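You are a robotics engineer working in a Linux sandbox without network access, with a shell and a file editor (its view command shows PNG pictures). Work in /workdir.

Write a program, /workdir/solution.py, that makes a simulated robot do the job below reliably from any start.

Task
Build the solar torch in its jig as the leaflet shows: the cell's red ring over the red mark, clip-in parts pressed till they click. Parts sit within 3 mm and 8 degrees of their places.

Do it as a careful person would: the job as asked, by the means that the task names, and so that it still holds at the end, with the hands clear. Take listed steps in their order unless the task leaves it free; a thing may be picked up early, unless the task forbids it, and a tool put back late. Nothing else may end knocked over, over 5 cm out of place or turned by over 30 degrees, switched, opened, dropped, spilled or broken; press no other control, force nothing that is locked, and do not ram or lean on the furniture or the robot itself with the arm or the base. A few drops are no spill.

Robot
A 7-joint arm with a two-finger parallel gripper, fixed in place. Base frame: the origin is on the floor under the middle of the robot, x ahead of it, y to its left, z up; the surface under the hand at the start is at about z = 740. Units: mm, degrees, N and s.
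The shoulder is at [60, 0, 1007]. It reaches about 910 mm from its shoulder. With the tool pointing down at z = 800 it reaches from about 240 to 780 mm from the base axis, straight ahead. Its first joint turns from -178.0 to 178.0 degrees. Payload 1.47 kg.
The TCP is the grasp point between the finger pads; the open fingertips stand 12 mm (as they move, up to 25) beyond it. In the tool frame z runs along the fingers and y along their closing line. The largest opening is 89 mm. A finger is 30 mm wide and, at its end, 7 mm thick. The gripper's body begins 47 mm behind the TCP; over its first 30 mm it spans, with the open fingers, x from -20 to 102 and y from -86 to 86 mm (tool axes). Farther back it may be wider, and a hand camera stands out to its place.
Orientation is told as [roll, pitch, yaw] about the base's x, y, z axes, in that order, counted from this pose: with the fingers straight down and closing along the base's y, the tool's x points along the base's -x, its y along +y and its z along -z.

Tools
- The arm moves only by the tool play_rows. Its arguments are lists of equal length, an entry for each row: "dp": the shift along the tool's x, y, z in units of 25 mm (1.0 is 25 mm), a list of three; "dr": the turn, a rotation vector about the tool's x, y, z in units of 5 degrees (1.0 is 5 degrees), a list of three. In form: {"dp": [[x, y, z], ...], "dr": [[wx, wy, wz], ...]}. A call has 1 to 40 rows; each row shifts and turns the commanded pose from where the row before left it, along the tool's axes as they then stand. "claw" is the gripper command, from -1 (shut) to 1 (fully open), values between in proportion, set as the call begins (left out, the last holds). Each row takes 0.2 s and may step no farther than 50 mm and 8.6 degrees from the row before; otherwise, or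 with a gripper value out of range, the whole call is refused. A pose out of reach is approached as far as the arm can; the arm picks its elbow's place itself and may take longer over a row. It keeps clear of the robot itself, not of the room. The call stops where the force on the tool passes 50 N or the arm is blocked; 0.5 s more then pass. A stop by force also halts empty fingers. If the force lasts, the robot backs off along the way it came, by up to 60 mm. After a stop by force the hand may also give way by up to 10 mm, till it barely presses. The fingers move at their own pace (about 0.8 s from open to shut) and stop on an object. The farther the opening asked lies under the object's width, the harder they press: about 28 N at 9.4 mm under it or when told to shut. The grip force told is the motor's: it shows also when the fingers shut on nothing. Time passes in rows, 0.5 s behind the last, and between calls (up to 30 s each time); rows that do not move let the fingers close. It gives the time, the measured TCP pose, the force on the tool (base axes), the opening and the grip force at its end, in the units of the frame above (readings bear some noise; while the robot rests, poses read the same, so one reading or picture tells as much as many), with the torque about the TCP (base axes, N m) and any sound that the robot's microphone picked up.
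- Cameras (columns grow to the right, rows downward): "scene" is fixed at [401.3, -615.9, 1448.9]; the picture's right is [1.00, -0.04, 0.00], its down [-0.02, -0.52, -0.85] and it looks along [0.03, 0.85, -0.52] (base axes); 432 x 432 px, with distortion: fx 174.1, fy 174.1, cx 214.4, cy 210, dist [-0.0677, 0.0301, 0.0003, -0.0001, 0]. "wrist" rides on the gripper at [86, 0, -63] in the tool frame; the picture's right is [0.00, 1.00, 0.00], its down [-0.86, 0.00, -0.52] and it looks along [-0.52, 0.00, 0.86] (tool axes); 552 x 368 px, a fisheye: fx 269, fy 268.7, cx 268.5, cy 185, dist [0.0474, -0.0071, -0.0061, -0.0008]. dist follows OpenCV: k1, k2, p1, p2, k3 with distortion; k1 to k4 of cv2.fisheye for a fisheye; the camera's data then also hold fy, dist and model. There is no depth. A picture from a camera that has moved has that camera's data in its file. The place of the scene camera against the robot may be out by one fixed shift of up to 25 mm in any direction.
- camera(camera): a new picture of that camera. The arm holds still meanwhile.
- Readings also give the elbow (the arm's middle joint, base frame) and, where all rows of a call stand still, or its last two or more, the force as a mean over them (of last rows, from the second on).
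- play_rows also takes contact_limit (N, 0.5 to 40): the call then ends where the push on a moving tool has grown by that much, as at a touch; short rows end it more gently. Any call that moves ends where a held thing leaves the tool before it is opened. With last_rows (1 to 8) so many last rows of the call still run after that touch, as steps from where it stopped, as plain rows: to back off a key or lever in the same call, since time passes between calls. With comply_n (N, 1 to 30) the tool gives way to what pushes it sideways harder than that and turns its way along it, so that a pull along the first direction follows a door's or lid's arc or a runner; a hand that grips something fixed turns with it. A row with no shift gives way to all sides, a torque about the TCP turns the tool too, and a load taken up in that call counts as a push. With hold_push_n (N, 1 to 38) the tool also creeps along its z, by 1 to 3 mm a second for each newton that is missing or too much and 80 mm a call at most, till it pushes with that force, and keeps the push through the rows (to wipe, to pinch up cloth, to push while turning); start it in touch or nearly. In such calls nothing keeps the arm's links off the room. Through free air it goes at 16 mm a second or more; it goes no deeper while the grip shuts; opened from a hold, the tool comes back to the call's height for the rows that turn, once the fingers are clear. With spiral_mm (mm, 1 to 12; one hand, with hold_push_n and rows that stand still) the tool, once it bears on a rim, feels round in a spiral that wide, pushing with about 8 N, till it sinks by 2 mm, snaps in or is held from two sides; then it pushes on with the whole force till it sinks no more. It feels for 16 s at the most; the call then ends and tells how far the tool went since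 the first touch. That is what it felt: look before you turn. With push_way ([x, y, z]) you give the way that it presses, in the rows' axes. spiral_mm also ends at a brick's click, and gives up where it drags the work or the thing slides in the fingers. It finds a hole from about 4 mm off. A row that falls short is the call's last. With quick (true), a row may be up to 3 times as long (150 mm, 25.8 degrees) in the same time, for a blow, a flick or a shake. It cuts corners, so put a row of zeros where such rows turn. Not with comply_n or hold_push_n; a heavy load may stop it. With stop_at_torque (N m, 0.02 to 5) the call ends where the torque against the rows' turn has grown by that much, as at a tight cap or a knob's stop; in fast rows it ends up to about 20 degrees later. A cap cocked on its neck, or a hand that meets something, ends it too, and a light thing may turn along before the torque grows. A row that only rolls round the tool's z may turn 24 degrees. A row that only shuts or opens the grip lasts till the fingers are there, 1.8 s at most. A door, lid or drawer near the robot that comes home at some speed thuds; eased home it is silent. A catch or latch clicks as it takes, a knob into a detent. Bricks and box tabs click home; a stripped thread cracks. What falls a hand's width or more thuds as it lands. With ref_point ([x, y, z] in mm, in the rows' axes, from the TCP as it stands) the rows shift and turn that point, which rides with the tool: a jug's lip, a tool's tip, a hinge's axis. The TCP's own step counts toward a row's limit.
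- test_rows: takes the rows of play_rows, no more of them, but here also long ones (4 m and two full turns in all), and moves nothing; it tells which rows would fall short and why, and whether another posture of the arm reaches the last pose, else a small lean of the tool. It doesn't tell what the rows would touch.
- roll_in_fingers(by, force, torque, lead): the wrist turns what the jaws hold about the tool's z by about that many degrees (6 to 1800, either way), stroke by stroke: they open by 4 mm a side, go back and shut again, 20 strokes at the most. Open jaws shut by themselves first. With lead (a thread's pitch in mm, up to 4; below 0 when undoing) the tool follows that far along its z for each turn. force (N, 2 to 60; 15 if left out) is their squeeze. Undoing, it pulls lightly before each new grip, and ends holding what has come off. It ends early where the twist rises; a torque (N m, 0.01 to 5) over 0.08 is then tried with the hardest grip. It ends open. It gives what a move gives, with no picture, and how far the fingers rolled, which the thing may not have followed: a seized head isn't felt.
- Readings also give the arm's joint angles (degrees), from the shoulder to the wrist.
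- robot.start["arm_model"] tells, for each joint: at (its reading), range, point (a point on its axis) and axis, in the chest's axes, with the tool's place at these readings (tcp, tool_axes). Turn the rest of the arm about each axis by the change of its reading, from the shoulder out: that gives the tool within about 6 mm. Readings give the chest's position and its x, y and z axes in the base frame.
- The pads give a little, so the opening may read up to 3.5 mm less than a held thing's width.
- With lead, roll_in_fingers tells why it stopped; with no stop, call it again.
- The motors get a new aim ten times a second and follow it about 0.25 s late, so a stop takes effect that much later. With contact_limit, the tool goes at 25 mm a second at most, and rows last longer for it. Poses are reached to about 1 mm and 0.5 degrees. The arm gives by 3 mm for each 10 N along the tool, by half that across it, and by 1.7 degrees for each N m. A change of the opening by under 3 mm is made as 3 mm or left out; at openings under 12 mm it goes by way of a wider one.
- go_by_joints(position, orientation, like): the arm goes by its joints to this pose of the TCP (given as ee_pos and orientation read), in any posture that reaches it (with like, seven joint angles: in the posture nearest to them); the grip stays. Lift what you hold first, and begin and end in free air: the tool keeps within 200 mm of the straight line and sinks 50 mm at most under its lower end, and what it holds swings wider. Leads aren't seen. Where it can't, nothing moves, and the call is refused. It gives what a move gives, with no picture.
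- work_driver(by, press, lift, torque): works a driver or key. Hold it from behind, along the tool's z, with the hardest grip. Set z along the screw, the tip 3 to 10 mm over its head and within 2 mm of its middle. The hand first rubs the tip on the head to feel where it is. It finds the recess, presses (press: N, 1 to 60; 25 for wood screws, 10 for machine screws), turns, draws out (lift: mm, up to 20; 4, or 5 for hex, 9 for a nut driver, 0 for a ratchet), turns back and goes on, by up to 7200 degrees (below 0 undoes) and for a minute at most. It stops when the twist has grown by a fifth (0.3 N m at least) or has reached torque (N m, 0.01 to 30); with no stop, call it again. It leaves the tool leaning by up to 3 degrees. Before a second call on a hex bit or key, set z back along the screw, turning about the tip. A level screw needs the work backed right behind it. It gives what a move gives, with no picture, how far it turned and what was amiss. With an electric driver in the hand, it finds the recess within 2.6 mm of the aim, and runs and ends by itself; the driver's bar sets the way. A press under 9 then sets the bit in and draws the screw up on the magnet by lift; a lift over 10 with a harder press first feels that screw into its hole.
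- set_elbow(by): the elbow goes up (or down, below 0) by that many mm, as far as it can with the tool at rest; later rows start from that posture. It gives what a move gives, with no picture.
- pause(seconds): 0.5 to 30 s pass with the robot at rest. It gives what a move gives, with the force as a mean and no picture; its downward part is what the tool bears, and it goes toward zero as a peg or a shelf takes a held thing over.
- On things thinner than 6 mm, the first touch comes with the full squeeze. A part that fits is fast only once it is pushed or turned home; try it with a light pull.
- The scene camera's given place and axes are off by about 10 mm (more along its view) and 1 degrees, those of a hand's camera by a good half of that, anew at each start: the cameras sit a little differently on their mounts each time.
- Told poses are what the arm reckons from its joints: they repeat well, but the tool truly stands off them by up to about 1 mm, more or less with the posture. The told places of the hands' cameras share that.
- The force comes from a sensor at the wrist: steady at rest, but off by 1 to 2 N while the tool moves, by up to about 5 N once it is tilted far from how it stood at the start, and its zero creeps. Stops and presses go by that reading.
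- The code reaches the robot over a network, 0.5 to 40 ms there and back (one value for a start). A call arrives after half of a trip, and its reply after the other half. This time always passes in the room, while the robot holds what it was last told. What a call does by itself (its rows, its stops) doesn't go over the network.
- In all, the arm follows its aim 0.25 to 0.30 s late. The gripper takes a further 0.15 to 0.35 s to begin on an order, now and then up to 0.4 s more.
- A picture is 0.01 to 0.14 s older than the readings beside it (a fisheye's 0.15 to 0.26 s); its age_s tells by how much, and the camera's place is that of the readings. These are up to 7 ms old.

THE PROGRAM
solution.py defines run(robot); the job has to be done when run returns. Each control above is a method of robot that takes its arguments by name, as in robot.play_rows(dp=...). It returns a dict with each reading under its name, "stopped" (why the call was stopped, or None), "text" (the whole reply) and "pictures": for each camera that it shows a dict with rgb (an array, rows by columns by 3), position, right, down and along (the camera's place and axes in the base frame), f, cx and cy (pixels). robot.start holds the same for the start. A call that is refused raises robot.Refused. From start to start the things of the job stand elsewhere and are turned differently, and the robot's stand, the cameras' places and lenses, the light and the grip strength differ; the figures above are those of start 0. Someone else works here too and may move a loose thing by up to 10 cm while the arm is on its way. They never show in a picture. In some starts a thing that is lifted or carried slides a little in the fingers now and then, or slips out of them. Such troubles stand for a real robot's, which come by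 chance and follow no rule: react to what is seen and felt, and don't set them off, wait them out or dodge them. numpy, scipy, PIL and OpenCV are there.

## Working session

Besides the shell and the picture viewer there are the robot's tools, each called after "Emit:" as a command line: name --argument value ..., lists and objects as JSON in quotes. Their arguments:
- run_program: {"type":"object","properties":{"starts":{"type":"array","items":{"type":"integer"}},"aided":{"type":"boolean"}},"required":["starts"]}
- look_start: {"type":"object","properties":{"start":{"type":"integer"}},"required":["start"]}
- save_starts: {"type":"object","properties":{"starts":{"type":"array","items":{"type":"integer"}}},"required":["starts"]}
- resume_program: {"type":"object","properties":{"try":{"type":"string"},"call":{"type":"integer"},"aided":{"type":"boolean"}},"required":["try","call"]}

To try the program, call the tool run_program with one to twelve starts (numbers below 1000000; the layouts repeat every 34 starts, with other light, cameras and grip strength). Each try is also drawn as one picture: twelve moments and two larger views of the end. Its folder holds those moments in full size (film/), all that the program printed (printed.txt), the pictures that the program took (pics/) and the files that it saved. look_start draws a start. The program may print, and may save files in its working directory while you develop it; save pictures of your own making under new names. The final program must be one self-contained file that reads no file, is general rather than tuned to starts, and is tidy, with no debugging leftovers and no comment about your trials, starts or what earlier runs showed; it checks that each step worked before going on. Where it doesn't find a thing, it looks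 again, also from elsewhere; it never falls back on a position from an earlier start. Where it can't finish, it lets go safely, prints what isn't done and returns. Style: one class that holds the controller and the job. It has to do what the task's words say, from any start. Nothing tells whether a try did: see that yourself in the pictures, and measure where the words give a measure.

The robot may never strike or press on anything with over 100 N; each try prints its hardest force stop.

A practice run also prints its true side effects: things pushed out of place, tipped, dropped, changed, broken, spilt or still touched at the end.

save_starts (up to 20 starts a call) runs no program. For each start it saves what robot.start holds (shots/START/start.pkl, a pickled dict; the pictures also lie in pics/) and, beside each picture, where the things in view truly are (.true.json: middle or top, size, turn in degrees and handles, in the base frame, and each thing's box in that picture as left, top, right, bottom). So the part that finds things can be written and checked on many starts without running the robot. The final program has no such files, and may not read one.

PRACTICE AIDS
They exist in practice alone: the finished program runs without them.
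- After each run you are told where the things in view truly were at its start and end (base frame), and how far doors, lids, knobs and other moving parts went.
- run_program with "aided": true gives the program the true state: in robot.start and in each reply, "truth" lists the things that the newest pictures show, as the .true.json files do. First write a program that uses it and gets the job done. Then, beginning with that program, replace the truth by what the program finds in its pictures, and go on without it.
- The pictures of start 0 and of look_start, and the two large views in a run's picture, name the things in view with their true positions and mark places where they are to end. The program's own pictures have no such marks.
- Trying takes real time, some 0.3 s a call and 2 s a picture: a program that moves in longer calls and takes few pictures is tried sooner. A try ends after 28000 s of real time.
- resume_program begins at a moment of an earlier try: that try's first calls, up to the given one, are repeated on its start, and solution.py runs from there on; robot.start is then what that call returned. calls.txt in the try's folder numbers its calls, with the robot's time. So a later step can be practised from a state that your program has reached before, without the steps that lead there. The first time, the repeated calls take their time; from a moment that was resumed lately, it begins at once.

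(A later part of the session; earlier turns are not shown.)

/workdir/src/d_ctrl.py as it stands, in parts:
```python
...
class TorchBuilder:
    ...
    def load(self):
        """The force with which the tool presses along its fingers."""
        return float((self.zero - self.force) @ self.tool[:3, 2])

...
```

```bash
cd /workdir && cat src/e_survey.py
```

```text
    # ------------------------------------------------------------------------------ the survey

    def things(self, *left_out):
        return [(FIGURES[name], frame) for name, frame in self.where.items() if name not in left_out]

    def plan(self, views, images, centre, height, extent, step=2.0):
        """A map from above, merged from an image for each of several views."""
        frame = centre @ shift(z=self.table + height - centre[2, 3])
        ranges = (-extent[0], extent[0]), (-extent[1], extent[1])
        maps = [plan_view(view, image, frame, *ranges, step) for view, image in zip(views, images)]
        return sum(part * seen for part, seen in maps) / (sum(seen for _, seen in maps) + 1e-3)

    def match(self, views, images, outline, centre, height, extent, angles, count=1):
        """The best places for an outline round a centre: the score and the frame on the bench of each."""
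        matches = best_matches(self.plan(views, images, centre, height, extent), outline, angles, count, 2.0)
        return [(score, centre @ pose((2.0 * column - extent[0], 2.0 * row - extent[1], self.table - centre[2, 3]), angle))
                for score, column, row, angle in matches]

    def camera_over(self, point, height, yaw, pitch=0.0, ahead=0.0):
        """The tool's pose with the camera this high over the bench and a point this far ahead of it."""
        goal = hand((0, 0, 0), yaw, pitch)
        eye = np.array([*point[:2], self.table + height]) - ahead * turn([0, 0, yaw])[:, 0]
        goal[:3, 3] = eye - goal[:3, :3] @ CAMERA[:3, 3]
        return goal

    def bench_bearing(self):
        """The direction in which the bench lies, from the pictures of the start."""
        pictures = self.robot.start["pictures"]
        views = [self.plain_view(pictures["scene"]), self.wrist_view(pictures["wrist"], self.tool[:3, 3], self.gap)]
        bench = self.plan(views, [cover(view, "bench") for view in views], pose(), 0, (700, 700), 10.0)
        xs, ys = np.meshgrid(np.arange(-700, 700, 10.0), np.arange(-700, 700, 10.0))
        weight = bench * (np.abs(np.hypot(xs, ys) - 550) < 150)
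        return float(np.degrees(np.arctan2((weight * ys).sum(), (weight * xs).sum())))

    def spot_jig(self, views, centre):
        (score, frame), = self.match(views, [cover(view, "grey") for view in views], rectangle(107, 39), centre, 8,
                                     (300, 400), range(0, 180, 3))
        if score < 0.7:
            return None
        plate = self.fit(views[-1:], [self.target(JIG_PLATE, frame, (10, 10, 8, 0, 0, 5))], (8, 5, 3))
        fits = [self.fit(views[-1:], [self.target(JIG, plate.frame @ pose(yaw=yaw), (3, 3, 3, 0, 0, 1))], (2, 2))
                for yaw in (0, 180)]
        best = max(fits, key=lambda fit: fit.score)
        return best.frame if plate.score > 0.4 and best.score > 0.3 else None

    def find_jig(self):
        """Sweeps the bench from above till the jig shows."""
        bearing = self.bench_bearing()
        for count, offset in enumerate((0, 18, -18, 36, -36, 54, -54)):
            centre = pose(yaw=bearing + offset) @ shift(x=600)
            goal = self.camera_over(centre[:3, 3], 320, bearing + offset + 180, 18, -20)
            if count == 0:
                self.swing_to(hand(goal[:3, 3], bearing + 180))
            self.move(goal)
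            found = self.spot_jig([self.look()], centre)
            if found is not None and np.linalg.norm(found[:2, 3] - centre[:2, 3]) < 220:
                self.jig = found @ shift(z=self.table - found[2, 3])
                return
        raise Trouble("the jig was not found")

    def calibrate(self):
        """Looks at the jig from all round and fits the camera's mount and the jig's place together."""
        middle, views = self.jig[:3, 3], []
        first = heading(self.jig)
        if wrap(first - azimuth(middle)) < 0:
            first += 180
        for yaw, pitch, height, ahead in ((-45, 0, 190, 60), (0, 28, 200, 0), (0, 0, 150, 85), (90, 0, 150, 55),
                                          (90, 28, 200, 0), (180, 0, 150, 85), (180, 28, 200, 0), (225, 0, 190, 60)):
            self.move(self.camera_over(middle, height, first + yaw, pitch, ahead))
            views.append(self.look())
        self.fit_mount(views)

    def fit_mount(self, views):
        plate = self.target(JIG_PLATE, self.jig, (20, 20, 0, 0, 0, 5))
        self.fit(views, [plate], (30, 22, 14, 8, 4), calibrate=True)
        jig = self.fit(views, [self.target(JIG, plate.frame, (5, 5, 3, 0, 0, 2))], (4, 3, 2, 2), calibrate=True)
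        if jig.score < 0.35:
            raise Trouble("the camera could not be set up on the jig")
        self.jig, self.table = jig.frame, jig.frame[2, 3]
        return jig

    def overview(self):
        """Three pictures from above that cover the kit."""
        spots = [apply(self.jig, (x, 0, 0)) for x in (-190, 0, 190)]
        if np.linalg.norm(spots[0] - self.tool[:3, 3]) > np.linalg.norm(spots[2] - self.tool[:3, 3]):
            spots.reverse()
        self.set_gap(OPEN)
        views = []
        for spot in spots:
            self.travel(self.camera_over(spot, 300, heading(self.jig) - 90, 18, 105))
            views.append(self.look())
        return views

    def survey(self):
        """Finds the holder, the leaflet and the parts that are still loose, and maps what else is on the bench."""
        views = self.overview()
        self.where["jig"] = self.jig
        self.spot_holder(views)
        edge = self.where["holder"] @ shift(y=120)
        (_, frame), = self.match(views, [cover(view, "other") for view in views], rectangle(210, 12),
                                 pose(edge[:3, 3], heading(self.jig)), 0, (340, 66), range(-9, 10))
        self.where["leaflet"] = frame @ shift(y=-14)
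        for name in ("yellow shell", "green shell", "push button", "reflector"):
            if name not in self.done:
                self.where.pop(name, None)
        for name in ("yellow shell", "green shell", "push button", "reflector"):
            if name not in self.done:
                self.leads[name] = self.spot(name, views, self.jig @ shift(y=50), (340, 240))
                if self.leads[name]:
                    self.where[name] = self.leads[name][0]
        self.map_bench(views)
        return views

    def spot_holder(self, views):
        (score, frame), = self.match(views, [cover(view, "grey") for view in views], rectangle(120, 45),
                                     self.jig @ shift(y=160), 14, (280, 160), range(-24, 25, 3))
        holder = self.fit(views, [self.target(HOLDER, frame, (8, 8, 0, 0, 0, 4))], (8, 5, 3, 2))
        if score < 0.6 or holder.score < 0.3:
            raise Trouble("the parts holder was not found")
        self.where["holder"] = holder.frame
        for name, spec in PARTS.items():
            if spec.home is not None and name not in self.taken:
                self.where[name] = holder.frame @ spec.home

    def map_bench(self, views):
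        """Notes where the bench is bare, and where things stand that are no part of the job."""
        xs, ys = np.meshgrid(np.arange(-400, 400, 4.0), np.arange(-260, 260, 4.0))
        self.cells = apply(self.jig, np.dstack([xs, ys, 0 * xs]))
        maps = [[plan_view(view, image, self.jig, (-400, 400), (-260, 260), 4.0)[0]
                 for image in (cover(view, "bench") * view.clear, unknown(view, self.things()))] for view in views]
        self.bare = cv2.medianBlur((np.max([bench for bench, _ in maps], 0) > 0.5).astype(np.uint8), 3)
        strange = (1 - self.bare) * (np.max([new for _, new in maps], 0) > 0.5)
        for figure, frame in self.things():
            local = apply(inverse(frame), self.cells)
            for body in figure.bulk:
                low, high = body.corners.min(0)[:2] - 14, body.corners.max(0)[:2] + 14
                strange[((local[..., :2] > low) & (local[..., :2] < high)).all(2)] = 0
        strange = cv2.morphologyEx(strange, cv2.MORPH_OPEN, np.ones((4, 4))) * (ys > -120)
        outline = self.cells[(strange - cv2.erode(strange, np.ones((3, 3)))) > 0]
        self.clutter = np.vstack([outline + UP * height for height in (5, 20, 38)])

    # --------------------------------------------------------------------------- finding a part

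    def spot(self, name, views, centre, extent):
        """The places where a part may lie in these pictures, the likeliest first."""
        spec, things = PARTS[name], self.things(name)
        views = [view for view in views if view is not None]
        if spec.colour is None:
            fields = [unexplained(view, things) for view in views]
            images = [np.linalg.norm(field, axis=2) for field in fields]
        else:
            images = [cover(view, spec.colour) * unknown(view, things) for view in views]
        angles = [0] if name in ROUND else range(0, 180, 4)
        found = []
        for score, frame in self.match(views, images, spec.outline, centre, 14, extent, angles, 5):
            if score < 0.15:
                break
            if spec.colour is None:
                middle = frame[:3, 3]
                near = sorted(range(len(views)), key=lambda k: np.linalg.norm(views[k].pose[:3, 3] - middle))[:3]
                guesses = search_circles([views[k] for k in near], [fields[k] for k in near],
                                         middle + [-24, -24, 0], middle + [24, 24, 44], 21.3, 6)
                guesses = [guess @ pose(yaw=yaw) for guess in guesses for yaw in (0, 180)]
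            elif name in ROUND:
                guesses = [shift(z=self.support(frame[:3, 3])) @ frame]
            else:
                guesses = [frame @ pose((x, 0, 0), yaw) @ spec.rest for yaw in (0, 180) for x in (-7, 0, 7)]
            best = max((self.refine(name, views, guess) for guess in guesses), key=lambda fit: fit.score)
            if best.score > 0.2:
                found.append((score * best.score, best.frame))
        return [frame for _, frame in sorted(found, key=lambda entry: -entry[0])]

    def support(self, point):
        """The height over the bench of the plate that lies under a point."""
        for name, (x, y, top) in (("jig", (107, 39, 8)), ("holder", (120, 45, 14))):
            if (np.abs(apply(inverse(self.where[name]), point)[:2]) < (x, y)).all():
                return top
        return 0

    def refine(self, name, views, frame):
        """Fits a part to the pictures from a rough place."""
        plates = [(FIGURES[other], self.where[other]) for other in ("jig", "holder")]
        if name == "reflector":
            fit = self.fit(views, [self.target(REFLECTOR, frame, (3, 3, 3, 0, 8, 8), frame[:3, :3])], (4, 2.5, 2), plates)
            fit.frame = along_axis(fit.frame[:3, 3], fit.frame[:3, 0])
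            return fit
        slack = (5, 5, 3 * (name in ROUND and len(views) > 1), 0, 0, 4 * (name not in ROUND))
        return self.fit(views, [self.target(PARTS[name].figure, frame, slack)], (7, 4, 2.5, 2), plates)

    def view_of(self, point, yaw, ahead):
        """A picture from the upright hand with a point this far ahead of the camera."""
        for height in (183, 220, 260, 300):
            goal = self.camera_over(point, height, yaw, 0, ahead)
            if self.passes([goal]):
                break
        self.travel(goal)
        return self.look()

    def close_views(self, name, frame):
        if name == "reflector":
            yaws = heading(self.jig) - 90 + np.array([-115, 0, 115]) * np.copysign(1, wrist_angle(self.tool))
            return [self.view_of(apply(frame, (-8, 0, 0)), yaw, 80) for yaw in yaws]
        if name == "push button":
            yaws = heading(self.jig) - 90 + np.array([-90, 90]) * np.copysign(1, wrist_angle(self.tool))
            return [self.view_of(frame[:3, 3], yaw, 60) for yaw in yaws]
        ahead = {"lens": 90, "green shell": 70, "yellow shell": 70}.get(name, 40)
        return [self.view_of(frame[:3, 3], heading(frame) + self.side(name), ahead)]

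    @staticmethod
    def side(name):
        """The hand's yaw against a part: the camera stands over the torch's head, but over its body for the lens."""
        return 0 if name == "lens" else 180

    def find(self, name):
        """A part's exact frame. It looks where the part was last seen, then round about, then over the whole bench."""
        leads, surveys = [self.where[name]] if name in self.where else [], 0
        for _ in range(9):
            if not leads:
                surveys += 1
                if surveys > 2:
                    break
                views = self.survey()
                leads = self.leads.get(name) or self.spot(name, views, self.jig @ shift(y=50), (340, 240))
                leads = [self.where[name]] * (name in self.where and PARTS[name].home is not None) + leads[:3]
                continue
            lead = leads.pop(0)
            self.set_gap(OPEN)
            views = self.close_views(name, lead)
            best = self.refine(name, views, lead)
            if best.score < SURE[name] or name == "reflector":
                nearby = self.spot(name, views, lead @ pose(rotation=lead[:3, :3].T), (150, 150))
                best = max([best] + [self.refine(name, views, frame) for frame in nearby[:2]], key=lambda fit: fit.score)
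            moved = inverse(lead) @ best.frame
            if np.linalg.norm(moved[:3, 3]) > 25 or (name not in ROUND and abs(heading(moved)) > 25):
                if best.score > 0.6 * SURE[name]:
                    leads.insert(0, best.frame)
            elif best.score >= SURE[name]:
                self.where[name] = best.frame
                return best.frame
        raise Trouble(f"the {name} was not found")
```

```bash
cd /workdir && cat src/f_handle.py; cat devhook.py body.py build.sh dev.py lk.py
```

```text
    # ------------------------------------------------------------------------ choosing a grip

    def surroundings(self, *left_out, extra=()):
        """All that the hand must not touch."""
        bench = [box((-450, 450), (-300, 300), (-20, 0))], self.jig
        return gather([bench, *((figure.bulk, frame) for figure, frame in self.things(*left_out)), *extra], self.clutter)

    def choose(self, grips, worlds):
        """The cheapest grip that leaves room round the hand, else the one with the most room.

        A grip has a cost, a pose of the tool, the width that is held and the opening on the way there.
        """
        hands, best = {}, (-np.inf, None)
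        for grip in sorted(grips, key=lambda grip: grip.cost):
            for gap in (grip.opening, grip.width):
                if gap not in hands:
                    hands[gap] = gather([(gripper(gap), pose())])
            room = distance(worlds[grip.width], hands[grip.opening], grip.tool)
            if room > best[0]:
                room = min(room, distance(worlds[grip.width], hands[grip.width], grip.tool))
            if room > best[0] and self.reachable(grip.tool):
                best = room, grip
                if room > 2.4:
                    break
        return best

    def reachable(self, goal):
        """Whether the arm can lean the hand into a pose."""
        if np.linalg.norm(yaw_and_lean(goal)[1]) < 12:
            return True
        above = self.backed(goal)
        path = self.path_to(above, 60) + self.path_to(goal, 60, above)
        path = path[::-1][::len(path) // 40 + 1][::-1]
        reply = self.robot.test_rows(**self.rows(path))
        return "fall short" not in reply["text"] or "no row" in reply["text"]

    def backed(self, goal):
        """A pose drawn back along the fingers to the height for travel."""
        return goal @ shift(z=min(-20, (self.table + CLEAR_HEIGHT - goal[2, 3]) / goal[2, 2]))

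    @staticmethod
    def grip(cost, tool, width, room=12.0, direct=True):
        return SimpleNamespace(cost=cost + abs(wrist_angle(tool)) / 400, tool=tool, width=width, opening=width + room,
                               direct=direct)

    def plain_grips(self, name, frame):
        spec = PARTS[name]
        turns = range(0, 360, 15) if name == "push button" else (0, 180)
        slides = (0, -10, 10) if "shell" in name else (0,)
        return [self.grip((yaw != 0) * (name != "push button") + abs(slide) / 5 + (12 - room) / 3,
                          frame @ hand((spec.along + slide, 0, spec.tips + tip_depth(spec.width)), self.side(name) + yaw),
                          spec.width, room)
                for yaw in turns for slide in slides for room in (12, 7) if abs(spec.along + slide + 24) < 11 or name != "green shell"]

    def reflector_grips(self, frame):
        """Grips across the rim or the neck. Only one square to the axis, across the rim, can set it in the torch."""
        grips = []
        for (along, width), spin, slant, side, offset, room in product(
                ((0, 45.6), (-21.7, 16.0)), range(0, 360, 15), (-45, -32, -20, -9, 0, 9, 20, 32, 45, 60, 75),
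                (0, 180), (0, -11, 11), (12, 6)):
            tool = (frame @ pose(rotation=turn([spin, 0, 0])) @ hand((along, 0, 0), 0, slant) @ pose(yaw=side)
                    @ shift(x=offset, z=3.5 - tip_depth(width)))
            if -tool[2, 2] < np.cos(np.radians(LEAN + 1)):
                continue
            lean = np.linalg.norm(yaw_and_lean(tool)[1])
            direct = along == 0 and abs(slant) < 10 and offset == 0
            cost = abs(slant) / 6 if direct else 10 + max(0, 32 - slant - LEAN) / 15 + abs(offset) / 20 + (along != 0)
            grips.append(self.grip(cost + lean / 30 + abs(tool[2, 1]) * 3 + (12 - room) / 4, tool, width, room, direct))
        return grips

    def plan_grip(self, name, frame, left_out=()):
        """The room round the best grip for a part, and that grip."""
        if name != "reflector":
            return self.choose(self.plain_grips(name, frame), {PARTS[name].width: self.surroundings(name, *left_out)})
        rim, _, bowl = REFLECTOR.bulk
        shrunk = solid(bowl.corners * [1, 0.85, 0.85] + [3, 0, 0])
        return self.choose(self.reflector_grips(frame),
                           {45.6: self.surroundings(name), 16.0: self.surroundings(name, extra=[([rim, shrunk], frame)])})

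    # ------------------------------------------------------------------------ holding a part

    def pick(self, name, frame, grip):
        """Takes a part and lifts it."""
        self.set_gap(grip.opening)
        self.travel(self.backed(grip.tool))
        self.move(grip.tool @ shift(z=-45), 15)
        self.zero = self.force.copy()
        met = self.feel(grip.tool @ shift(z=-6), step=3)
        if not met:
            self.align(grip.tool @ shift(z=-6))
            met = self.feel(grip.tool, step=1.5) and (inverse(grip.tool) @ self.tool)[2, 3] < -1.5
        if met:
            raise Miss(f"the fingers met something on the way to the {name}")
        self.set_gap(max(0.0, grip.width - 12))
        self.play([], 2)
        self.taken.add(name)
        self.holding = SimpleNamespace(name=name, width=grip.width, frame=self.squared(inverse(self.tool) @ frame, name))
        self.check_grip()
        self.holding.seen = self.see_held(self.holding.frame)
        del self.where[name]
        self.move(shift(z=25) @ self.tool, 5)
        self.check_grip()

    @staticmethod
    def squared(held, name):
        """A part's frame in the tool once the pads have centred it and turned it flat to them."""
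        if name == "push button":
            ahead = unit(np.cross([0, 1, 0], held[:3, 2]))
            return pose(held[:3, 3] * [1, 0, 1], rotation=np.column_stack([ahead, [0, 1, 0], np.cross(ahead, [0, 1, 0])])
                        @ turn([0, 0, 0]))
        ahead = unit(held[:3, 0] * [1, 0, 1])
        across = np.array([0, -np.sign(ahead[0]), 0])
        return pose(held[:3, 3] * [1, 0, 1], rotation=np.column_stack([ahead, across, np.cross(ahead, across)]))

    def check_grip(self):
        held = self.holding
        if not -4.5 < self.gap - held.width < 2.5:
            raise Miss(f"the {held.name} is not between the fingers")

    def see_held(self, frame):
        figure = PARTS[self.holding.name].figure
        return self.fit([self.look()], [self.target(figure, frame, (3, 0.5, 1.5, 0.3, 4, 0.3), held=True)], (9, 5, 3, 2))

    def recheck_held(self):
        """Looks whether the part has slid in the fingers."""
        held = self.holding
        self.check_grip()
        now = self.see_held(held.seen.frame)
        print("   held", sh(inverse(held.frame) @ held.seen.frame), round(held.seen.score, 2), "slide", sh(inverse(held.seen.frame) @ now.frame), round(now.score, 2))
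        if min(now.score, held.seen.score) > 0.4:
            held.frame = now.frame @ inverse(held.seen.frame) @ held.frame
            held.seen = now

    def release(self, room=9.0):
        """Opens the fingers a little and draws them back."""
        self.set_gap(self.holding.width + room)
        self.holding = None
        self.move(self.tool @ shift(z=-35), 5)

    def free_spot(self):
        """The place on the bare bench, in front of the jig, with the most room round it."""
        bare = self.bare.copy()
        for figure, frame in self.things():
            for body in figure.bulk:
                corners = (apply(inverse(self.jig) @ frame, body.corners)[:, :2] + [400, 260]) / 4
                cv2.fillConvexPoly(bare, cv2.convexHull(corners.astype(np.int32)), 0)
        room = 4 * cv2.distanceTransform(bare, cv2.DIST_L2, 5)
        away = np.linalg.norm(self.cells - apply(self.jig, (0, -105, 0)), axis=2)
        return self.cells.reshape(-1, 3)[np.argmax(np.minimum(room, 65) - 0.1 * away)]

    def set_aside(self):
        """Lays what the hand holds on the bare bench, the way it rests."""
        held, spot = self.holding, self.free_spot()
        spec, options = PARTS[held.name], []
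        for yaw in heading(self.jig) + np.array([0, 180, 45, 135, 225, 315]):
            frame = pose(spot, yaw) @ spec.rest
            if held.name == "reflector":
                upright = elevation(DOWN @ held.frame[:3, 0])
                frame = pose(spot, yaw, -np.clip(32, upright - LEAN, upright + LEAN))
                frame[2, 3] += self.table - min(apply(frame, body.corners)[:, 2].min() for body in spec.figure.bulk)
            options.append(self.grip(len(options) // 2, frame @ inverse(held.frame), held.width, 9))
        _, grip = self.choose(options, {held.width: self.surroundings()})
        goal = (grip or options[0]).tool
        self.travel(shift(z=30) @ goal, 25)
        self.check_grip()
        self.zero = self.force.copy()
        self.feel(shift(z=5) @ goal, 2, 3) or self.feel(shift(z=-6) @ goal, 1.5, 0.7)
        self.where[held.name] = self.tool @ held.frame
        self.release()

    def fetch(self, name):
        """Takes a part in a grip that can set it in the torch."""
        for _ in range(4):
            frame = self.find(name)
            room, grip = self.plan_grip(name, frame)
            print("   grip", name, round(room, 1), grip and (grip.direct, grip.width, grip.opening, yaw_and_lean(grip.tool)))
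            if room < 0.3:
                raise Trouble(f"the fingers have no room at the {name}")
            self.pick(name, frame, grip)
            if grip.direct:
                return
            self.set_aside()
        raise Trouble(f"the {name} could not be turned for the torch")

    # ---------------------------------------------------------------------------- the assembly

    def measure_torch(self, yaw, x=0.0):
        """Looks at the torch, which has a little play in the jig, and notes where its parts stand."""
        view = self.view_of(apply(self.torch, (x, 0, 0)), heading(self.torch) + yaw, 65)
        shell = "yellow shell" if "yellow shell" in self.done else "green shell"
        inside = [(PARTS[name].figure, self.torch @ PARTS[name].seat) for name in self.done
                  if list(PARTS).index(name) > list(PARTS).index(shell)]
        fit = self.fit([view], [self.target(PARTS[shell].figure, self.torch, (1.5, 1.5, 0, 0, 0, 0.7))], (4, 2.5, 2), inside)
        print("   torch", sh(inverse(self.jig) @ fit.frame), round(fit.score, 2))
        if fit.score > 0.4:
            self.torch = fit.frame
        for name in self.done:
            self.where[name] = self.torch @ PARTS[name].seat
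        return view

    def insert(self, name):
        """Lowers the held part into its seat, feeling round where it stands on something, and lets go."""
        spec, held = PARTS[name], self.holding
        seat = self.torch @ spec.seat
        if name == "push button":
            seat = seat @ pose(yaw=180)
        self.travel(shift(z=spec.hover + 22) @ seat @ inverse(held.frame), 25)
        self.recheck_held()
        self.zero = self.force.copy()
        self.feel(shift(z=spec.hover) @ seat @ inverse(held.frame), step=3)
        for dx, dy in SEARCH:
            goal = seat @ shift(dx, dy) @ inverse(held.frame)
            self.move(shift(z=spec.hover) @ goal, 5)
            self.align(shift(z=spec.hover) @ goal)
            self.zero = self.force.copy()
            self.feel(shift(z=-2.5) @ goal)
            self.check_grip()
            height = (self.tool @ held.frame)[2, 3] - seat[2, 3]
            print("   lowered", dx, dy, sh(inverse(seat) @ self.tool @ held.frame), self.reply.get("heard"))
            if height < spec.gate:
                self.move(self.tool @ shift(z=-0.4))
                self.where[name] = seat
                return self.release()
            self.move(shift(z=spec.hover - height) @ self.tool, 3)
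        raise Miss(f"the {name} does not go into its seat")

    def click_home(self, name):
        """Presses a part with the shut fingers till it clicks."""
        self.set_gap(0)
        for x, top in PARTS[name].presses:
            goal = self.torch @ hand((x, 0, top + tip_depth(0)), 180)
            self.move(shift(z=14) @ goal, 10)
            self.zero = self.force.copy()
            self.feel(shift(z=-3) @ goal)
            touch = self.tool[2, 3] - goal[2, 3]
            snapped, height = self.press(36)
            print("   pressed", name, round(touch, 1), snapped, self.snaps, round(height - goal[2, 3], 1), (self.tool - goal)[:2, 3].round(1))
            self.move(shift(z=14) @ self.tool, 5)

    def install(self, name):
        self.fetch(name)
        self.insert(name)
        self.click_home(name) if PARTS[name].presses else None
        self.done.append(name)
        self.set_gap(OPEN)
        view = self.measure_torch(180, 20)
        seat = self.torch @ PARTS[name].seat
        fit = self.fit([view], [self.target(PARTS[name].figure, seat, (2, 2, 1, 1, 2, 2))], (4, 2.5, 2))
        print("   seated", name, sh(inverse(seat) @ fit.frame), round(fit.score, 2))


import pickle as _pk, sys as _sys, os as _os
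class _Counting:
    def __init__(s,r,n=0): s.r=r; s.n=n; s.start=r.start; s.Refused=r.Refused; s.trace=[]
    def __getattr__(s,k):
        f=getattr(s.r,k)
        def g(**kw):
            d=f(**kw); s.n+=1
            if k!='camera': s.trace.append((s.n,k,{a:b for a,b in kw.items() if a not in('dp','dr')},{a:b for a,b in d.items() if a not in('pictures','truth')}))
            return d
        return g
class Dev(TorchBuilder):
    log=None
    def __init__(self,robot):
        super().__init__(_Counting(robot)); self.log=[]; self.truth={}; self.marks={}
    def look(self):
        d=self.robot.camera(camera="wrist"); p=d["pictures"]["wrist"]
        tag=getattr(self,'tag',None) or '/'.join(_sys._getframe(k).f_code.co_name for k in (2,1))
        self.log.append(dict(tag=tag,pic=p,pos=self.tool[:3,3].copy(),gap=self.gap,truth=d.get('truth'),mount=self.mount.copy(),t=self.reply['time'],n=self.robot.n))
        self.truth={**self.truth,**{t['name']:t for t in d.get('truth') or []}}
        return self.wrist_view(p,self.tool[:3,3],self.gap)
    def state(self):
        import copy
        return copy.deepcopy({k:v for k,v in self.__dict__.items() if k not in('robot','log','marks','reply','views')})
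    def mark(self,name):
        self.marks[name]=(self.robot.n,self.state()); print('MARK',name,self.robot.n,'t',self.reply['time'])
    def restore(self,run,name):
        n,st=_pk.load(open(f'/workdir/runs/{run}/log.pkl','rb'))['marks'][name]
        self.__dict__.update(st); self.robot.n=n
    def say(self,what,ref=None):
        f=self.tool if ref is None else inverse(ref)@self.tool
        y,l=yaw_and_lean(f); extra=[w for w in self.reply['text'].split('\n') if 'heard' in w or 'stopp' in w]
        print(self.robot.n,what,f[:3,3].round(2),'yaw',round(y,2),'lean',l[:2].round(2),'F',(self.force-self.zero).round(1),'gap',self.gap,*extra)
    def dump(self):
        _pk.dump(dict(log=self.log,state=self.state(),marks=self.marks,trace=self.robot.trace),open('log.pkl','wb'))
def sh(f): return f'{f[:3,3].round(2)} yaw {heading(f):.2f} pitch {-np.degrees(np.arcsin(f[2,0])):.2f} roll {np.degrees(np.arctan2(f[2,1],f[2,2])):.2f}'
np.set_printoptions(suppress=True,precision=2)
def run(robot):
    b=Dev(robot)
    try:
        b.find_jig(); b.calibrate(); b.survey(); b.torch=b.jig@shift(z=40)
        for k,f in b.where.items(): print(k,sh(inverse(b.jig)@f))
        for t in (b.jig@hand((0,-100,40),90,-45),b.jig@hand((0,700,40),90,-45)):
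            a=b.backed(t); print(robot.test_rows(**b.rows((b.path_to(a,60)+b.path_to(t,60,a))[-40:]))); b.robot.n+=1
        b.mark('survey')
        for name in PARTS:
            b.install(name); b.mark(name)
    finally:
        b.dump()
#!/bin/bash
# dev build: production source (without its run) + hooks + body.py
cd /workdir; cat $(ls src/*.py | grep -v z_run) devhook.py devlib.py ${1:-body.py} > solution.py; python3 -m py_compile solution.py
import glob,pickle,sys,types,os
import numpy as np, cv2
from mont import mont
np.set_printoptions(suppress=True,linewidth=200,precision=2)
src=''.join(open(f).read() for f in sorted(glob.glob('/workdir/src/*.py')))
open('/workdir/_S.py','w').write(src)
from _S import *
import _S
class FakeRobot:
    def __init__(s,start=0): s.start=pickle.load(open(f'/workdir/shots/{start}/start.pkl','rb'))
def builder(start=0): return TorchBuilder(FakeRobot(start))
def oldviews(b,run,idx,bias=(0,0,0)):
    out=[]
    for i in idx:
        d=pickle.load(open(f'{run}/p{i:03d}.pkl','rb')); p=d['pictures']['wrist']
        R=np.array([p['right'],p['down'],p['along']]).T@CAMERA[:3,:3].T
        out.append(b.wrist_view(p,p['position']-R@CAMERA[:3,3]-bias,d['last']['finger_gap']))
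    return out
def overlay(view,items,S=3,reach=2,crop=True,gamma=1,pad=14,size=None,others=()):
    im=cv2.resize((255*(view.rgb/255)**gamma).astype(np.uint8),None,fx=S,fy=S,interpolation=cv2.INTER_CUBIC)[...,::-1].copy()
    U=[]
    for fig,fr in items:
        t=trace_edges(fig,fr,view,reach,[(view.hand,view.tool),*others])
        if not len(t): continue
        at=pixels(view,apply(fr,t[:,:3])); U.append(at)
        ok=(np.abs(((at-t[:,3:5])*t[:,5:7]).sum(1))<.9)&(t[:,7]>.3)
        for u,o in zip(at,ok):
            cv2.circle(im,tuple(((u+.5)*S*8-4).astype(int)),8,(255,0,255) if o else (0,0,255),-1,cv2.LINE_AA,3)
    if crop and U:
        U=np.vstack(U);a=np.maximum(U.min(0)-pad,0).astype(int)*S;c=(U.max(0)+pad).astype(int)*S
        im=im[a[1]:c[1],a[0]:c[0]]
    if size:
        k=min(size[0]/im.shape[1],size[1]/im.shape[0]); im=cv2.resize(im,None,fx=k,fy=k,interpolation=cv2.INTER_AREA if k<1 else cv2.INTER_CUBIC)
    return im
def show(f): return f'{f[:3,3].round(2)} yaw {heading(f):.2f} pitch {-np.degrees(np.arcsin(f[2,0])):.2f} roll {np.degrees(np.arctan2(f[2,1],f[2,2])):.2f}'
def mshow(m):
    d=inverse(CAMERA)@m; return f'{d[:3,3].round(2)} {turn_vector(d[:3,:3]).round(2)}'
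def loadlog(run):
    d=pickle.load(open(run+'/log.pkl','rb')); b=builder(0)
    for k,v in d['state'].items(): setattr(b,k,v)
    vs=[]
    for l in d['log']:
        v=b.wrist_view(l['pic'],l['pos'],l['gap']); v.tag=l['tag']; v.truth={t['name']:t for t in l['truth'] or []}; v.t=l['t']; vs.append(v)
    return b,vs
def raw(v,gamma=1): return (255*(v.rgb/255)**gamma).astype(np.uint8)[...,::-1].copy()
def grid(ims,cols,name):
    h=max(i.shape[0] for i in ims); w=max(i.shape[1] for i in ims); rows=(len(ims)+cols-1)//cols
    out=np.zeros((rows*h,cols*w,3),np.uint8)
    for k,i in enumerate(ims):
        out[k//cols*h:k//cols*h+i.shape[0],k%cols*w:k%cols*w+i.shape[1]]=i
    cv2.imwrite('/workdir/v/'+name+'.png',out); return out.shape
def truth_things(b,vs):
    T=b.truth; ov=vs[9:12]
    sc,f=b.match(ov,'grey',rectangle(120,45),b.jig@shift(y=150),14,(260,160),range(-15,16,3))
    H=b.fit(ov,[b.target(HOLDER,f,(8,8,0,0,0,4))],(8,5,3,2)).frame
    g,y=T['green torch shell'],T['yellow torch shell']
    return [(JIG,b.jig),(HOLDER,H),(CELL,H@shift(-75,-24,18)),(BOARD,H@shift(-5,20,22)),(PANEL,H@shift(-75,22,22)),(LENS,H@shift(104,14,26)),
      (GREEN,pose((*g['centre'][:2],b.table+22.5),g['yaw'],-4.2)),(YELLOW,pose((*y['centre'][:2],b.table),y['yaw']))]
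import sys
from dev import *
b,vs=loadlog('runs/'+sys.argv[1]); idx=eval(sys.argv[2]) if len(sys.argv)>2 else range(len(vs))
S=float(sys.argv[3]) if len(sys.argv)>3 else 1.5
x0,x1,y0,y1=eval(sys.argv[4]) if len(sys.argv)>4 else (170,370,0,368)
ims=[cv2.resize(raw(vs[i],.8)[y0:y1,x0:x1],None,fx=S,fy=S,interpolation=cv2.INTER_CUBIC) for i in idx]
print(len(vs),grid(ims,int(sys.argv[5]) if len(sys.argv)>5 else len(ims),'a'))
```

```bash
cd /workdir && cat runs/018_start5/printed.txt | cut -c1-900; ls runs/018_start5 runs/018_start5/pics | head -100; tail -40 runs/018_start5/calls.txt | cut -c1-200
```

```text
jig [0. 0. 0.] yaw -0.00 pitch -0.00 roll 0.00
holder [ 10.9  122.67   0.  ] yaw -1.69 pitch -0.00 roll 0.00
cell [-64.77 100.9   18.  ] yaw 178.31 pitch -0.00 roll 0.00
switch board [  6.49 142.81  22.  ] yaw -1.69 pitch -0.00 roll 0.00
lens [115.27 133.6   26.  ] yaw -1.69 pitch -0.00 roll 0.00
solar panel [-63.42 146.88  22.  ] yaw -1.69 pitch -0.00 roll 0.00
leaflet [-48.05 222.63   0.  ] yaw -2.00 pitch -0.00 roll 0.00
yellow shell [204.08  94.69   0.  ] yaw -87.09 pitch -0.00 roll 0.00
green shell [-166.05   95.45   22.5 ] yaw 92.84 pitch -4.20 roll 0.00
push button [318.53  44.54  -0.5 ] yaw -0.00 pitch -0.00 roll 0.00
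reflector [-238.85   65.83   20.33] yaw -78.27 pitch -33.10 roll 0.00
{'stopped': None, 'text': 'every row is in reach', 'every row is in reach': '', 'truth': [{'name': 'green torch shell', 'centre': [654.0, 245.0, 751.0], 'size': [166.0, 54.0, 30.0], 'yaw': 3.0, 'tilt': 4, 'foot_top_z': [731.0, 772.0]}, {'name': 'switch board', 'centre': [700.0, 72.0, 769.0], 'size': [31.0, 27.0, 14.0], 'yaw': -92.0, 'tilt': 0, 'foot_top_z': [762.0, 777.0]}, {'name': 'reflector cup', 'centre': [633.0, 320.0, 753.0], 'size': [27.0, 46.0, 46.0], 'yaw': -168.0, 'tilt': 32, 'foot_top_z': [727.0, 780.0]}, {'name': 'torch lens', 'centre': [689.0, -37.0, 766.0], 'size': [3.0, 46.0, 46.0], 'yaw': -92.0, 'tilt': 0, 'foot_top_z': [743.0, 789.0]}, {'name': 'torch cell', 'centre': [658.0, 143.0, 758.0], 'size': [65.0, 18.0, 18.0], 'yaw': 88.0, 'tilt': 11, 'foot_top_z': [747.0, 769.0]}, {'name': 'yellow torch shell', 'centre': [652.0, -127.0, 753.0], 'size': [166.0, 54.0, 26.0], 'yaw'
{'stopped': None, 'text': 'would fall short: row 13, 14, 15, 16, 17, 18, 19, 20, 21, 22, 23, 24, 25, 26, 27, 28 (row 13: the arm is stretched; short by 13.0 mm and 4.0 degrees; no clear posture reaches the last pose from here)', 'would fall short': 'row 13, 14, 15, 16, 17, 18, 19, 20, 21, 22, 23, 24, 25, 26, 27, 28 (row 13: the arm is stretched; short by 13.0 mm and 4.0 degrees; no clear posture reaches the last pose from here)', 'truth': [{'name': 'green torch shell', 'centre': [654.0, 245.0, 751.0], 'size': [166.0, 54.0, 30.0], 'yaw': 3.0, 'tilt': 4, 'foot_top_z': [731.0, 772.0]}, {'name': 'switch board', 'centre': [700.0, 72.0, 769.0], 'size': [31.0, 27.0, 14.0], 'yaw': -92.0, 'tilt': 0, 'foot_top_z': [762.0, 777.0]}, {'name': 'reflector cup', 'centre': [633.0, 320.0, 753.0], 'size': [27.0, 46.0, 46.0], 'yaw': -168.0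, 'tilt': 32, 'foot_top_z': [727.0, 780.0]}, {'name': 'torch lens', '
MARK survey 27 t 42.4
   grip green shell 4.7 (True, 39.6, 51.6, (-176.94976538552731, array([ 0.22, -4.19,  0.  ])))
   held [ 0.83 -0.24  0.78] yaw -0.04 pitch -0.35 roll -0.01 0.85 slide [-0.06 -0.03 -0.09] yaw 0.04 pitch 0.03 roll -0.01 0.87
   lowered 0 0 [-0.11  0.27  0.74] yaw 0.23 pitch -0.27 roll 0.09 None
   torch [-0.29 -0.09 40.  ] yaw 0.13 pitch -0.00 roll 0.00 0.88
   seated green shell [-0.2   0.01  0.01] yaw -0.03 pitch -0.80 roll -0.09 0.96
MARK green shell 55 t 98.7
   grip cell 2.0 (True, 18, 30, (-91.2486629378387, array([ 0., -0.,  0.])))
   held [ 0.54 -0.06  0.05] yaw 0.00 pitch 0.25 roll -0.00 0.74 slide [ 0.4  -0.08  0.28] yaw -0.02 pitch 0.12 roll -0.00 0.92
   lowered 0 0 [-0.45  0.18  9.58] yaw -0.06 pitch 0.02 roll 0.10 None
   pressed cell 4.0 True 1 -1.9 [-0.1  0. ]
   torch [-0.73 -0.54 40.  ] yaw 0.19 pitch -0.00 roll 0.00 0.82
   seated cell [0.24 0.1  0.1 ] yaw 0.02 pitch 0.10 roll 0.03 0.84
MARK cell 94 t 172.6
   grip switch board 13.8 (True, 12, 24, (88.67446315911275, array([ 0., -0.,  0.])))
   held [ 0.71 -0.04 -0.14] yaw -0.01 pitch 0.30 roll -0.00 0.27 slide [-1.   -0.    0.29] yaw 0.00 pitch -0.53 roll 0.00 0.22
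   lowered 0 0 [-0.    0.37  0.1 ] yaw -0.10 pitch 0.20 roll -0.10 None
   torch [-0.81 -0.47 40.  ] yaw 0.26 pitch -0.00 roll 0.00 0.85
   seated switch board [-0.18 -0.21  0.04] yaw -0.02 pitch 0.11 roll 0.10 0.53
MARK switch board 119 t 213.3
   grip reflector 10.1 (False, 45.6, 57.6, (174.58469182873, array([ 0.01,  0.05, -0.  ])))
   grip reflector 8.3 (True, 45.6, 57.6, (-91.42265719603503, array([-32.49,   0.81,   0.  ])))
   held [0.72 0.06 1.02] yaw -0.02 pitch -1.02 roll 0.00 0.56 slide [ 0.17 -0.13  0.21] yaw 0.02 pitch -0.24 roll -0.00 0.47
   lowered 0 0 [0.08 0.19 2.  ] yaw 0.05 pitch -0.24 roll 0.10 None
   torch [-1.26 -0.15 40.  ] yaw 0.09 pitch -0.00 roll 0.00 0.94
   seated reflector [ 0.58 -0.24 -0.04] yaw -0.03 pitch 0.05 roll -0.03 0.47
MARK reflector 218 t 335.1
   grip lens 8.5 (True, 46, 58, (-91.58119153002414, array([ 0., -0.,  0.])))
   held [ 1.39 -0.02 -0.35] yaw 0.00 pitch -1.53 roll 0.00 0.66 slide [ 0.43  0.01 -0.26] yaw 0.00 pitch -0.09 roll -0.00 0.88
   lowered 0 0 [0.23 0.6  6.05] yaw -0.19 pitch -0.19 roll 0.10 None
   lowered 1 0 [ 1.43 -0.1   7.85] yaw -0.19 pitch -0.19 roll 0.10 None
   lowered -1 0 [-1.94 -0.53  7.84] yaw 0.01 pitch 0.01 roll -0.30 None
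   lowered 0 1 [-0.    1.5   6.15] yaw 0.11 pitch -0.09 roll -0.20 None
   lowered 0 -1 [ 0.08 -0.79  5.54] yaw 0.11 pitch 0.21 roll 0.10 None
   torch [-2.2  -0.07 40.  ] yaw 0.04 pitch -0.00 roll 0.00 0.9
   seated lens [ 0.51  0.06 -0.02] yaw -0.13 pitch 0.03 roll 0.00 0.58
MARK lens 263 t 417.6
   grip yellow shell 3.0 (True, 39.6, 51.6, (2.9415790032790334, array([ 0., -0.,  0.])))
   held [-0.25 -0.2   0.93] yaw -0.26 pitch -1.10 roll 0.01 0.71 slide [-0.09 -0.03 -0.04] yaw -0.08 pitch 0.02 roll 0.02 0.73
   lowered 0 0 [0.79 0.37 1.34] yaw 0.07 pitch 0.12 roll -0.18 None
   pressed yellow shell 0.1 True 2 -1.1 [ 0.1 -0.4]
   torch [-1.37 -0.1  40.  ] yaw -0.11 pitch -0.00 roll 0.00 0.61
   seated yellow shell [0.17 0.16 0.4 ] yaw 0.15 pitch -0.85 roll 0.40 0.74
MARK yellow shell 302 t 487.7
   grip solar panel 9.0 (True, 26, 38, (88.44838941552943, array([ 0., -0.,  0.])))
Traceback (most recent call last):
  File "solution.py", line 1328, in run
    b.install(name); b.mark(name)
    ~~~~~~~~~^^^^^^
  File "solution.py", line 1271, in install
    self.fetch(name)
    ~~~~~~~~~~^^^^^^
  File "solution.py", line 1209, in fetch
    self.pick(name, frame, grip)
    ~~~~~~~~~^^^^^^^^^^^^^^^^^^^
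  File "solution.py", line 1128, in pick
    self.check_grip()
    ~~~~~~~~~~~~~~~^^
  File "solution.py", line 1148, in check_grip
    raise Miss(f"the {held.name} is not between the fingers")
<run_path>.Miss: the solar panel is not between the fingers
runs/018_start5:
calls.txt
film
film.png
log.pkl
pics
printed.txt
solution.py

runs/018_start5/pics:
000_scene.json
000_scene.png
000_wrist.json
000_wrist.png
004_wrist.json
004_wrist.png
007_wrist.json
007_wrist.png
009_wrist.json
009_wrist.png
012_wrist.json
012_wrist.png
014_wrist.json
014_wrist.png
017_wrist.json
017_wrist.png
019_wrist.json
019_wrist.png
022_wrist.json
022_wrist.png
024_wrist.json
024_wrist.png
027_wrist.json
027_wrist.png
029_wrist.json
029_wrist.png
032_wrist.json
032_wrist.png
037_wrist.json
037_wrist.png
050_wrist.json
050_wrist.png
054_wrist.json
054_wrist.png
070_wrist.json
070_wrist.png
073_wrist.json
073_wrist.png
085_wrist.json
085_wrist.png
090_wrist.json
090_wrist.png
119_wrist.json
119_wrist.png
121_wrist.json
121_wrist.png
130_wrist.json
130_wrist.png
133_wrist.json
133_wrist.png
147_wrist.json
147_wrist.png
149_wrist.json
149_wrist.png
152_wrist.json
152_wrist.png
154_wrist.json
154_wrist.png
211_wrist.json
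211_wrist.png
223_wrist.json
223_wrist.png
225_wrist.json
225_wrist.png
227_wrist.json
227_wrist.png
239_wrist.json
239_wrist.png
243_wrist.json
243_wrist.png
254_wrist.json
254_wrist.png
256_wrist.json
256_wrist.png
266_wrist.json
266_wrist.png
269_wrist.json
269_wrist.png
303_wrist.json
303_wrist.png
305_wrist.json
305_wrist.png
315_wrist.json
315_wrist.png
318_wrist.json
318_wrist.png
345_wrist.json
345_wrist.png
347_wrist.json
347_wrist.png
275 438.4 s play_rows
276 442.8 s play_rows
277 442.8 s camera
278 445.4 s play_rows
279 446.7 s play_rows
280 448.4 s play_rows
281 450.2 s play_rows
282 451.9 s play_rows
283 455.6 s play_rows
284 456.7 s play_rows
285 458.0 s play_rows
286 459.2 s play_rows
287 461.7 s play_rows
288 463.3 s play_rows
289 465.0 s play_rows
290 468.9 s play_rows
291 470.0 s play_rows
292 471.4 s play_rows
293 472.9 s play_rows
294 474.5 s play_rows
295 476.0 s play_rows
296 477.6 s play_rows
297 479.1 s play_rows
298 482.2 s play_rows
299 484.0 s play_rows
300 485.7 s play_rows
301 487.7 s play_rows
302 487.7 s camera
303 490.3 s play_rows
304 490.3 s camera
305 491.7 s play_rows
306 493.6 s play_rows
307 495.2 s play_rows
308 498.7 s play_rows
309 500.5 s play_rows
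310 502.2 s play_rows
311 504.0 s play_rows
312 505.9 s play_rows
313 507.2 s play_rows
314 508.2 s play_rows
```

```bash
cd /workdir && python3 - <<'E'
import pickle
d=pickle.load(open('runs/018_start5/log.pkl','rb'))
for n,k,kw,r in d['trace'][-12:]: print(n,k,kw,r['ee_pos'],r['orientation'],r['force'],r.get('mean force'),r['finger_gap'],r['finger_force'],r['stopped'],r.get('heard'))
print(len(d['log']),[ (i,l['tag']) for i,l in enumerate(d['log'])][-6:])
print(d['state']['table'])
for t in d['log'][-1]['truth']: print(t)
E
python3 lk.py 018_start5 "[-3,-2,-1]" 1.2 "(60,480,0,368)"
```

```text
301 play_rows {} [555.3, 80.6, 861.4] [0.2, 0.0, 90.2] [0.2, 0.2, -0.4] [0.3, 0.1, -0.2] 88.8 0.0 None None
303 play_rows {} [704.4, 186.7, 862.0] [-0.2, -0.4, 88.3] [0.1, 0.2, -0.1] [0.42, 0.38, -0.15] 88.8 0.0 None None
305 play_rows {'claw': -0.1460674157303371} [704.4, 186.5, 862.1] [-0.2, -0.4, 88.3] [-0.1, 0.2, -0.3] [0.1, 0.14, -0.15] 37.5 0.0 None None
306 play_rows {} [703.5, 142.0, 861.4] [-0.2, 0.3, 88.4] [0.1, 0.2, -0.1] [0.27, 0.21, -0.08] 37.5 0.0 None None
307 play_rows {} [702.5, 141.7, 834.0] [0.1, 0.0, 88.4] [0.1, 0.5, 0.0] [0.24, 0.21, -0.15] 37.5 0.1 None None
308 play_rows {'contact_limit': 3.0} [704.6, 141.8, 795.1] [0.1, 0.0, 88.4] [0.3, 0.3, -0.1] [0.3, 0.26, 0.05] 37.5 0.0 None None
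309 play_rows {} [702.4, 142.0, 795.6] [0.1, -0.1, 88.4] [0.3, 0.2, 0.1] [0.22, 0.21, -0.11] 37.5 0.0 None None
310 play_rows {} [703.8, 141.6, 794.4] [0.0, -0.1, 88.4] [0.2, 0.3, -0.2] [0.2, 0.35, -0.03] 37.5 0.1 None None
311 play_rows {} [703.3, 142.1, 795.7] [-0.3, 0.2, 88.5] [0.2, 0.4, 0.0] [0.24, 0.38, -0.21] 37.5 0.1 None None
312 play_rows {'contact_limit': 3.0} [703.0, 141.5, 788.9] [0.1, -0.2, 88.5] [0.1, 0.3, -0.1] [0.17, 0.39, -0.05] 37.5 0.1 None None
313 play_rows {'claw': -0.6853932584269663} [703.6, 141.8, 790.5] [0.0, -0.1, 88.5] [0.7, 0.5, 2.5] [0.43, 0.4, 1.31] 13.7 0.0 None None
314 play_rows {} [703.5, 141.8, 790.5] [0.0, -0.1, 88.5] [0.7, 0.5, 2.5] [0.61, 0.43, 2.5] 13.7 0.2 None None
43 [(37, 'view_of/look'), (38, 'view_of/look'), (39, 'see_held/look'), (40, 'see_held/look'), (41, 'view_of/look'), (42, 'view_of/look')]
741.0838353777806
{'name': 'green torch shell', 'centre': [557.0, 78.0, 768.0], 'size': [166.0, 54.0, 30.0], 'yaw': -90.0, 'tilt': 0, 'foot_top_z': [753.0, 783.0]}
{'name': 'reflector cup', 'centre': [556.0, 22.0, 783.0], 'size': [27.0, 46.0, 46.0], 'yaw': -87.0, 'tilt': 40, 'foot_top_z': [749.0, 818.0]}
{'name': 'torch cell', 'centre': [557.0, 118.0, 774.0], 'size': [65.0, 18.0, 18.0], 'yaw': -90.0, 'tilt': 10, 'foot_top_z': [763.0, 785.0]}
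{'name': 'yellow torch shell', 'centre': [557.0, 78.0, 793.0], 'size': [166.0, 54.0, 26.0], 'yaw': -90.0, 'tilt': 0, 'foot_top_z': [780.0, 806.0]}
{'name': 'narrow solar panel', 'centre': [704.0, 141.0, 764.0], 'size': [64.0, 26.0, 3.0], 'yaw': -92.0, 'tilt': 0, 'foot_top_z': [762.0, 765.0]}
{'name': 'push button', 'centre': [715.0, -14.0, 759.0], 'size': [13.0, 13.0, 10.0], 'yaw': -49.0, 'tilt': 0, 'foot_top_z': [754.0, 764.0]}
{'name': 'torch parts holder', 'centre': [680.0, 67.0, 759.0], 'size': [240.0, 90.0, 38.0], 'yaw': -92.0, 'tilt': 0, 'foot_top_z': [740.0, 779.0]}
{'name': 'torch leaflet', 'centre': [876.0, 120.0, 873.0], 'size': [420.0, 193.0, 265.0], 'yaw': -92.0, 'tilt': 0, 'foot_top_z': [740.0, 1005.0]}
{'name': 'thumb bolt', 'centre': [723.0, 401.0, 814.0], 'size': [22.0, 22.0, 140.0], 'yaw': -90.0, 'tilt': 1, 'foot_top_z': [744.0, 884.0]}
{'name': 'light bar', 'centre': [617.0, 404.0, 769.0], 'size': [12.0, 3.0, 52.0], 'yaw': -90.0, 'tilt': 0, 'foot_top_z': [743.0, 795.0]}
{'name': 'thumb bolt', 'centre': [723.0, 453.0, 814.0], 'size': [22.0, 22.0, 140.0], 'yaw': -90.0, 'tilt': 1, 'foot_top_z': [744.0, 884.0]}
{'name': 'light bar', 'centre': [617.0, 446.0, 769.0], 'size': [12.0, 3.0, 52.0], 'yaw': -90.0, 'tilt': 0, 'foot_top_z': [743.0, 795.0]}
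{'name': 'mirror disc', 'centre': [522.0, 386.0, 748.0], 'size': [49.0, 49.0, 17.0], 'yaw': -90.0, 'tilt': 0, 'foot_top_z': [740.0, 757.0]}
{'name': 'bolt holder', 'centre': [722.0, 477.0, 756.0], 'size': [192.0, 56.0, 32.0], 'yaw': -90.0, 'tilt': 0, 'foot_top_z': [740.0, 772.0]}
{'name': 'light bar holder', 'centre': [617.0, 467.0, 749.0], 'size': [170.0, 44.0, 18.0], 'yaw': -90.0, 'tilt': 0, 'foot_top_z': [740.0, 758.0]}
{'name': 'lantern pillar', 'centre': [722.0, 504.0, 794.0], 'size': [14.0, 14.0, 88.0], 'yaw': -90.0, 'tilt': 0, 'foot_top_z': [750.0, 838.0]}
43 (442, 1512, 3)
```

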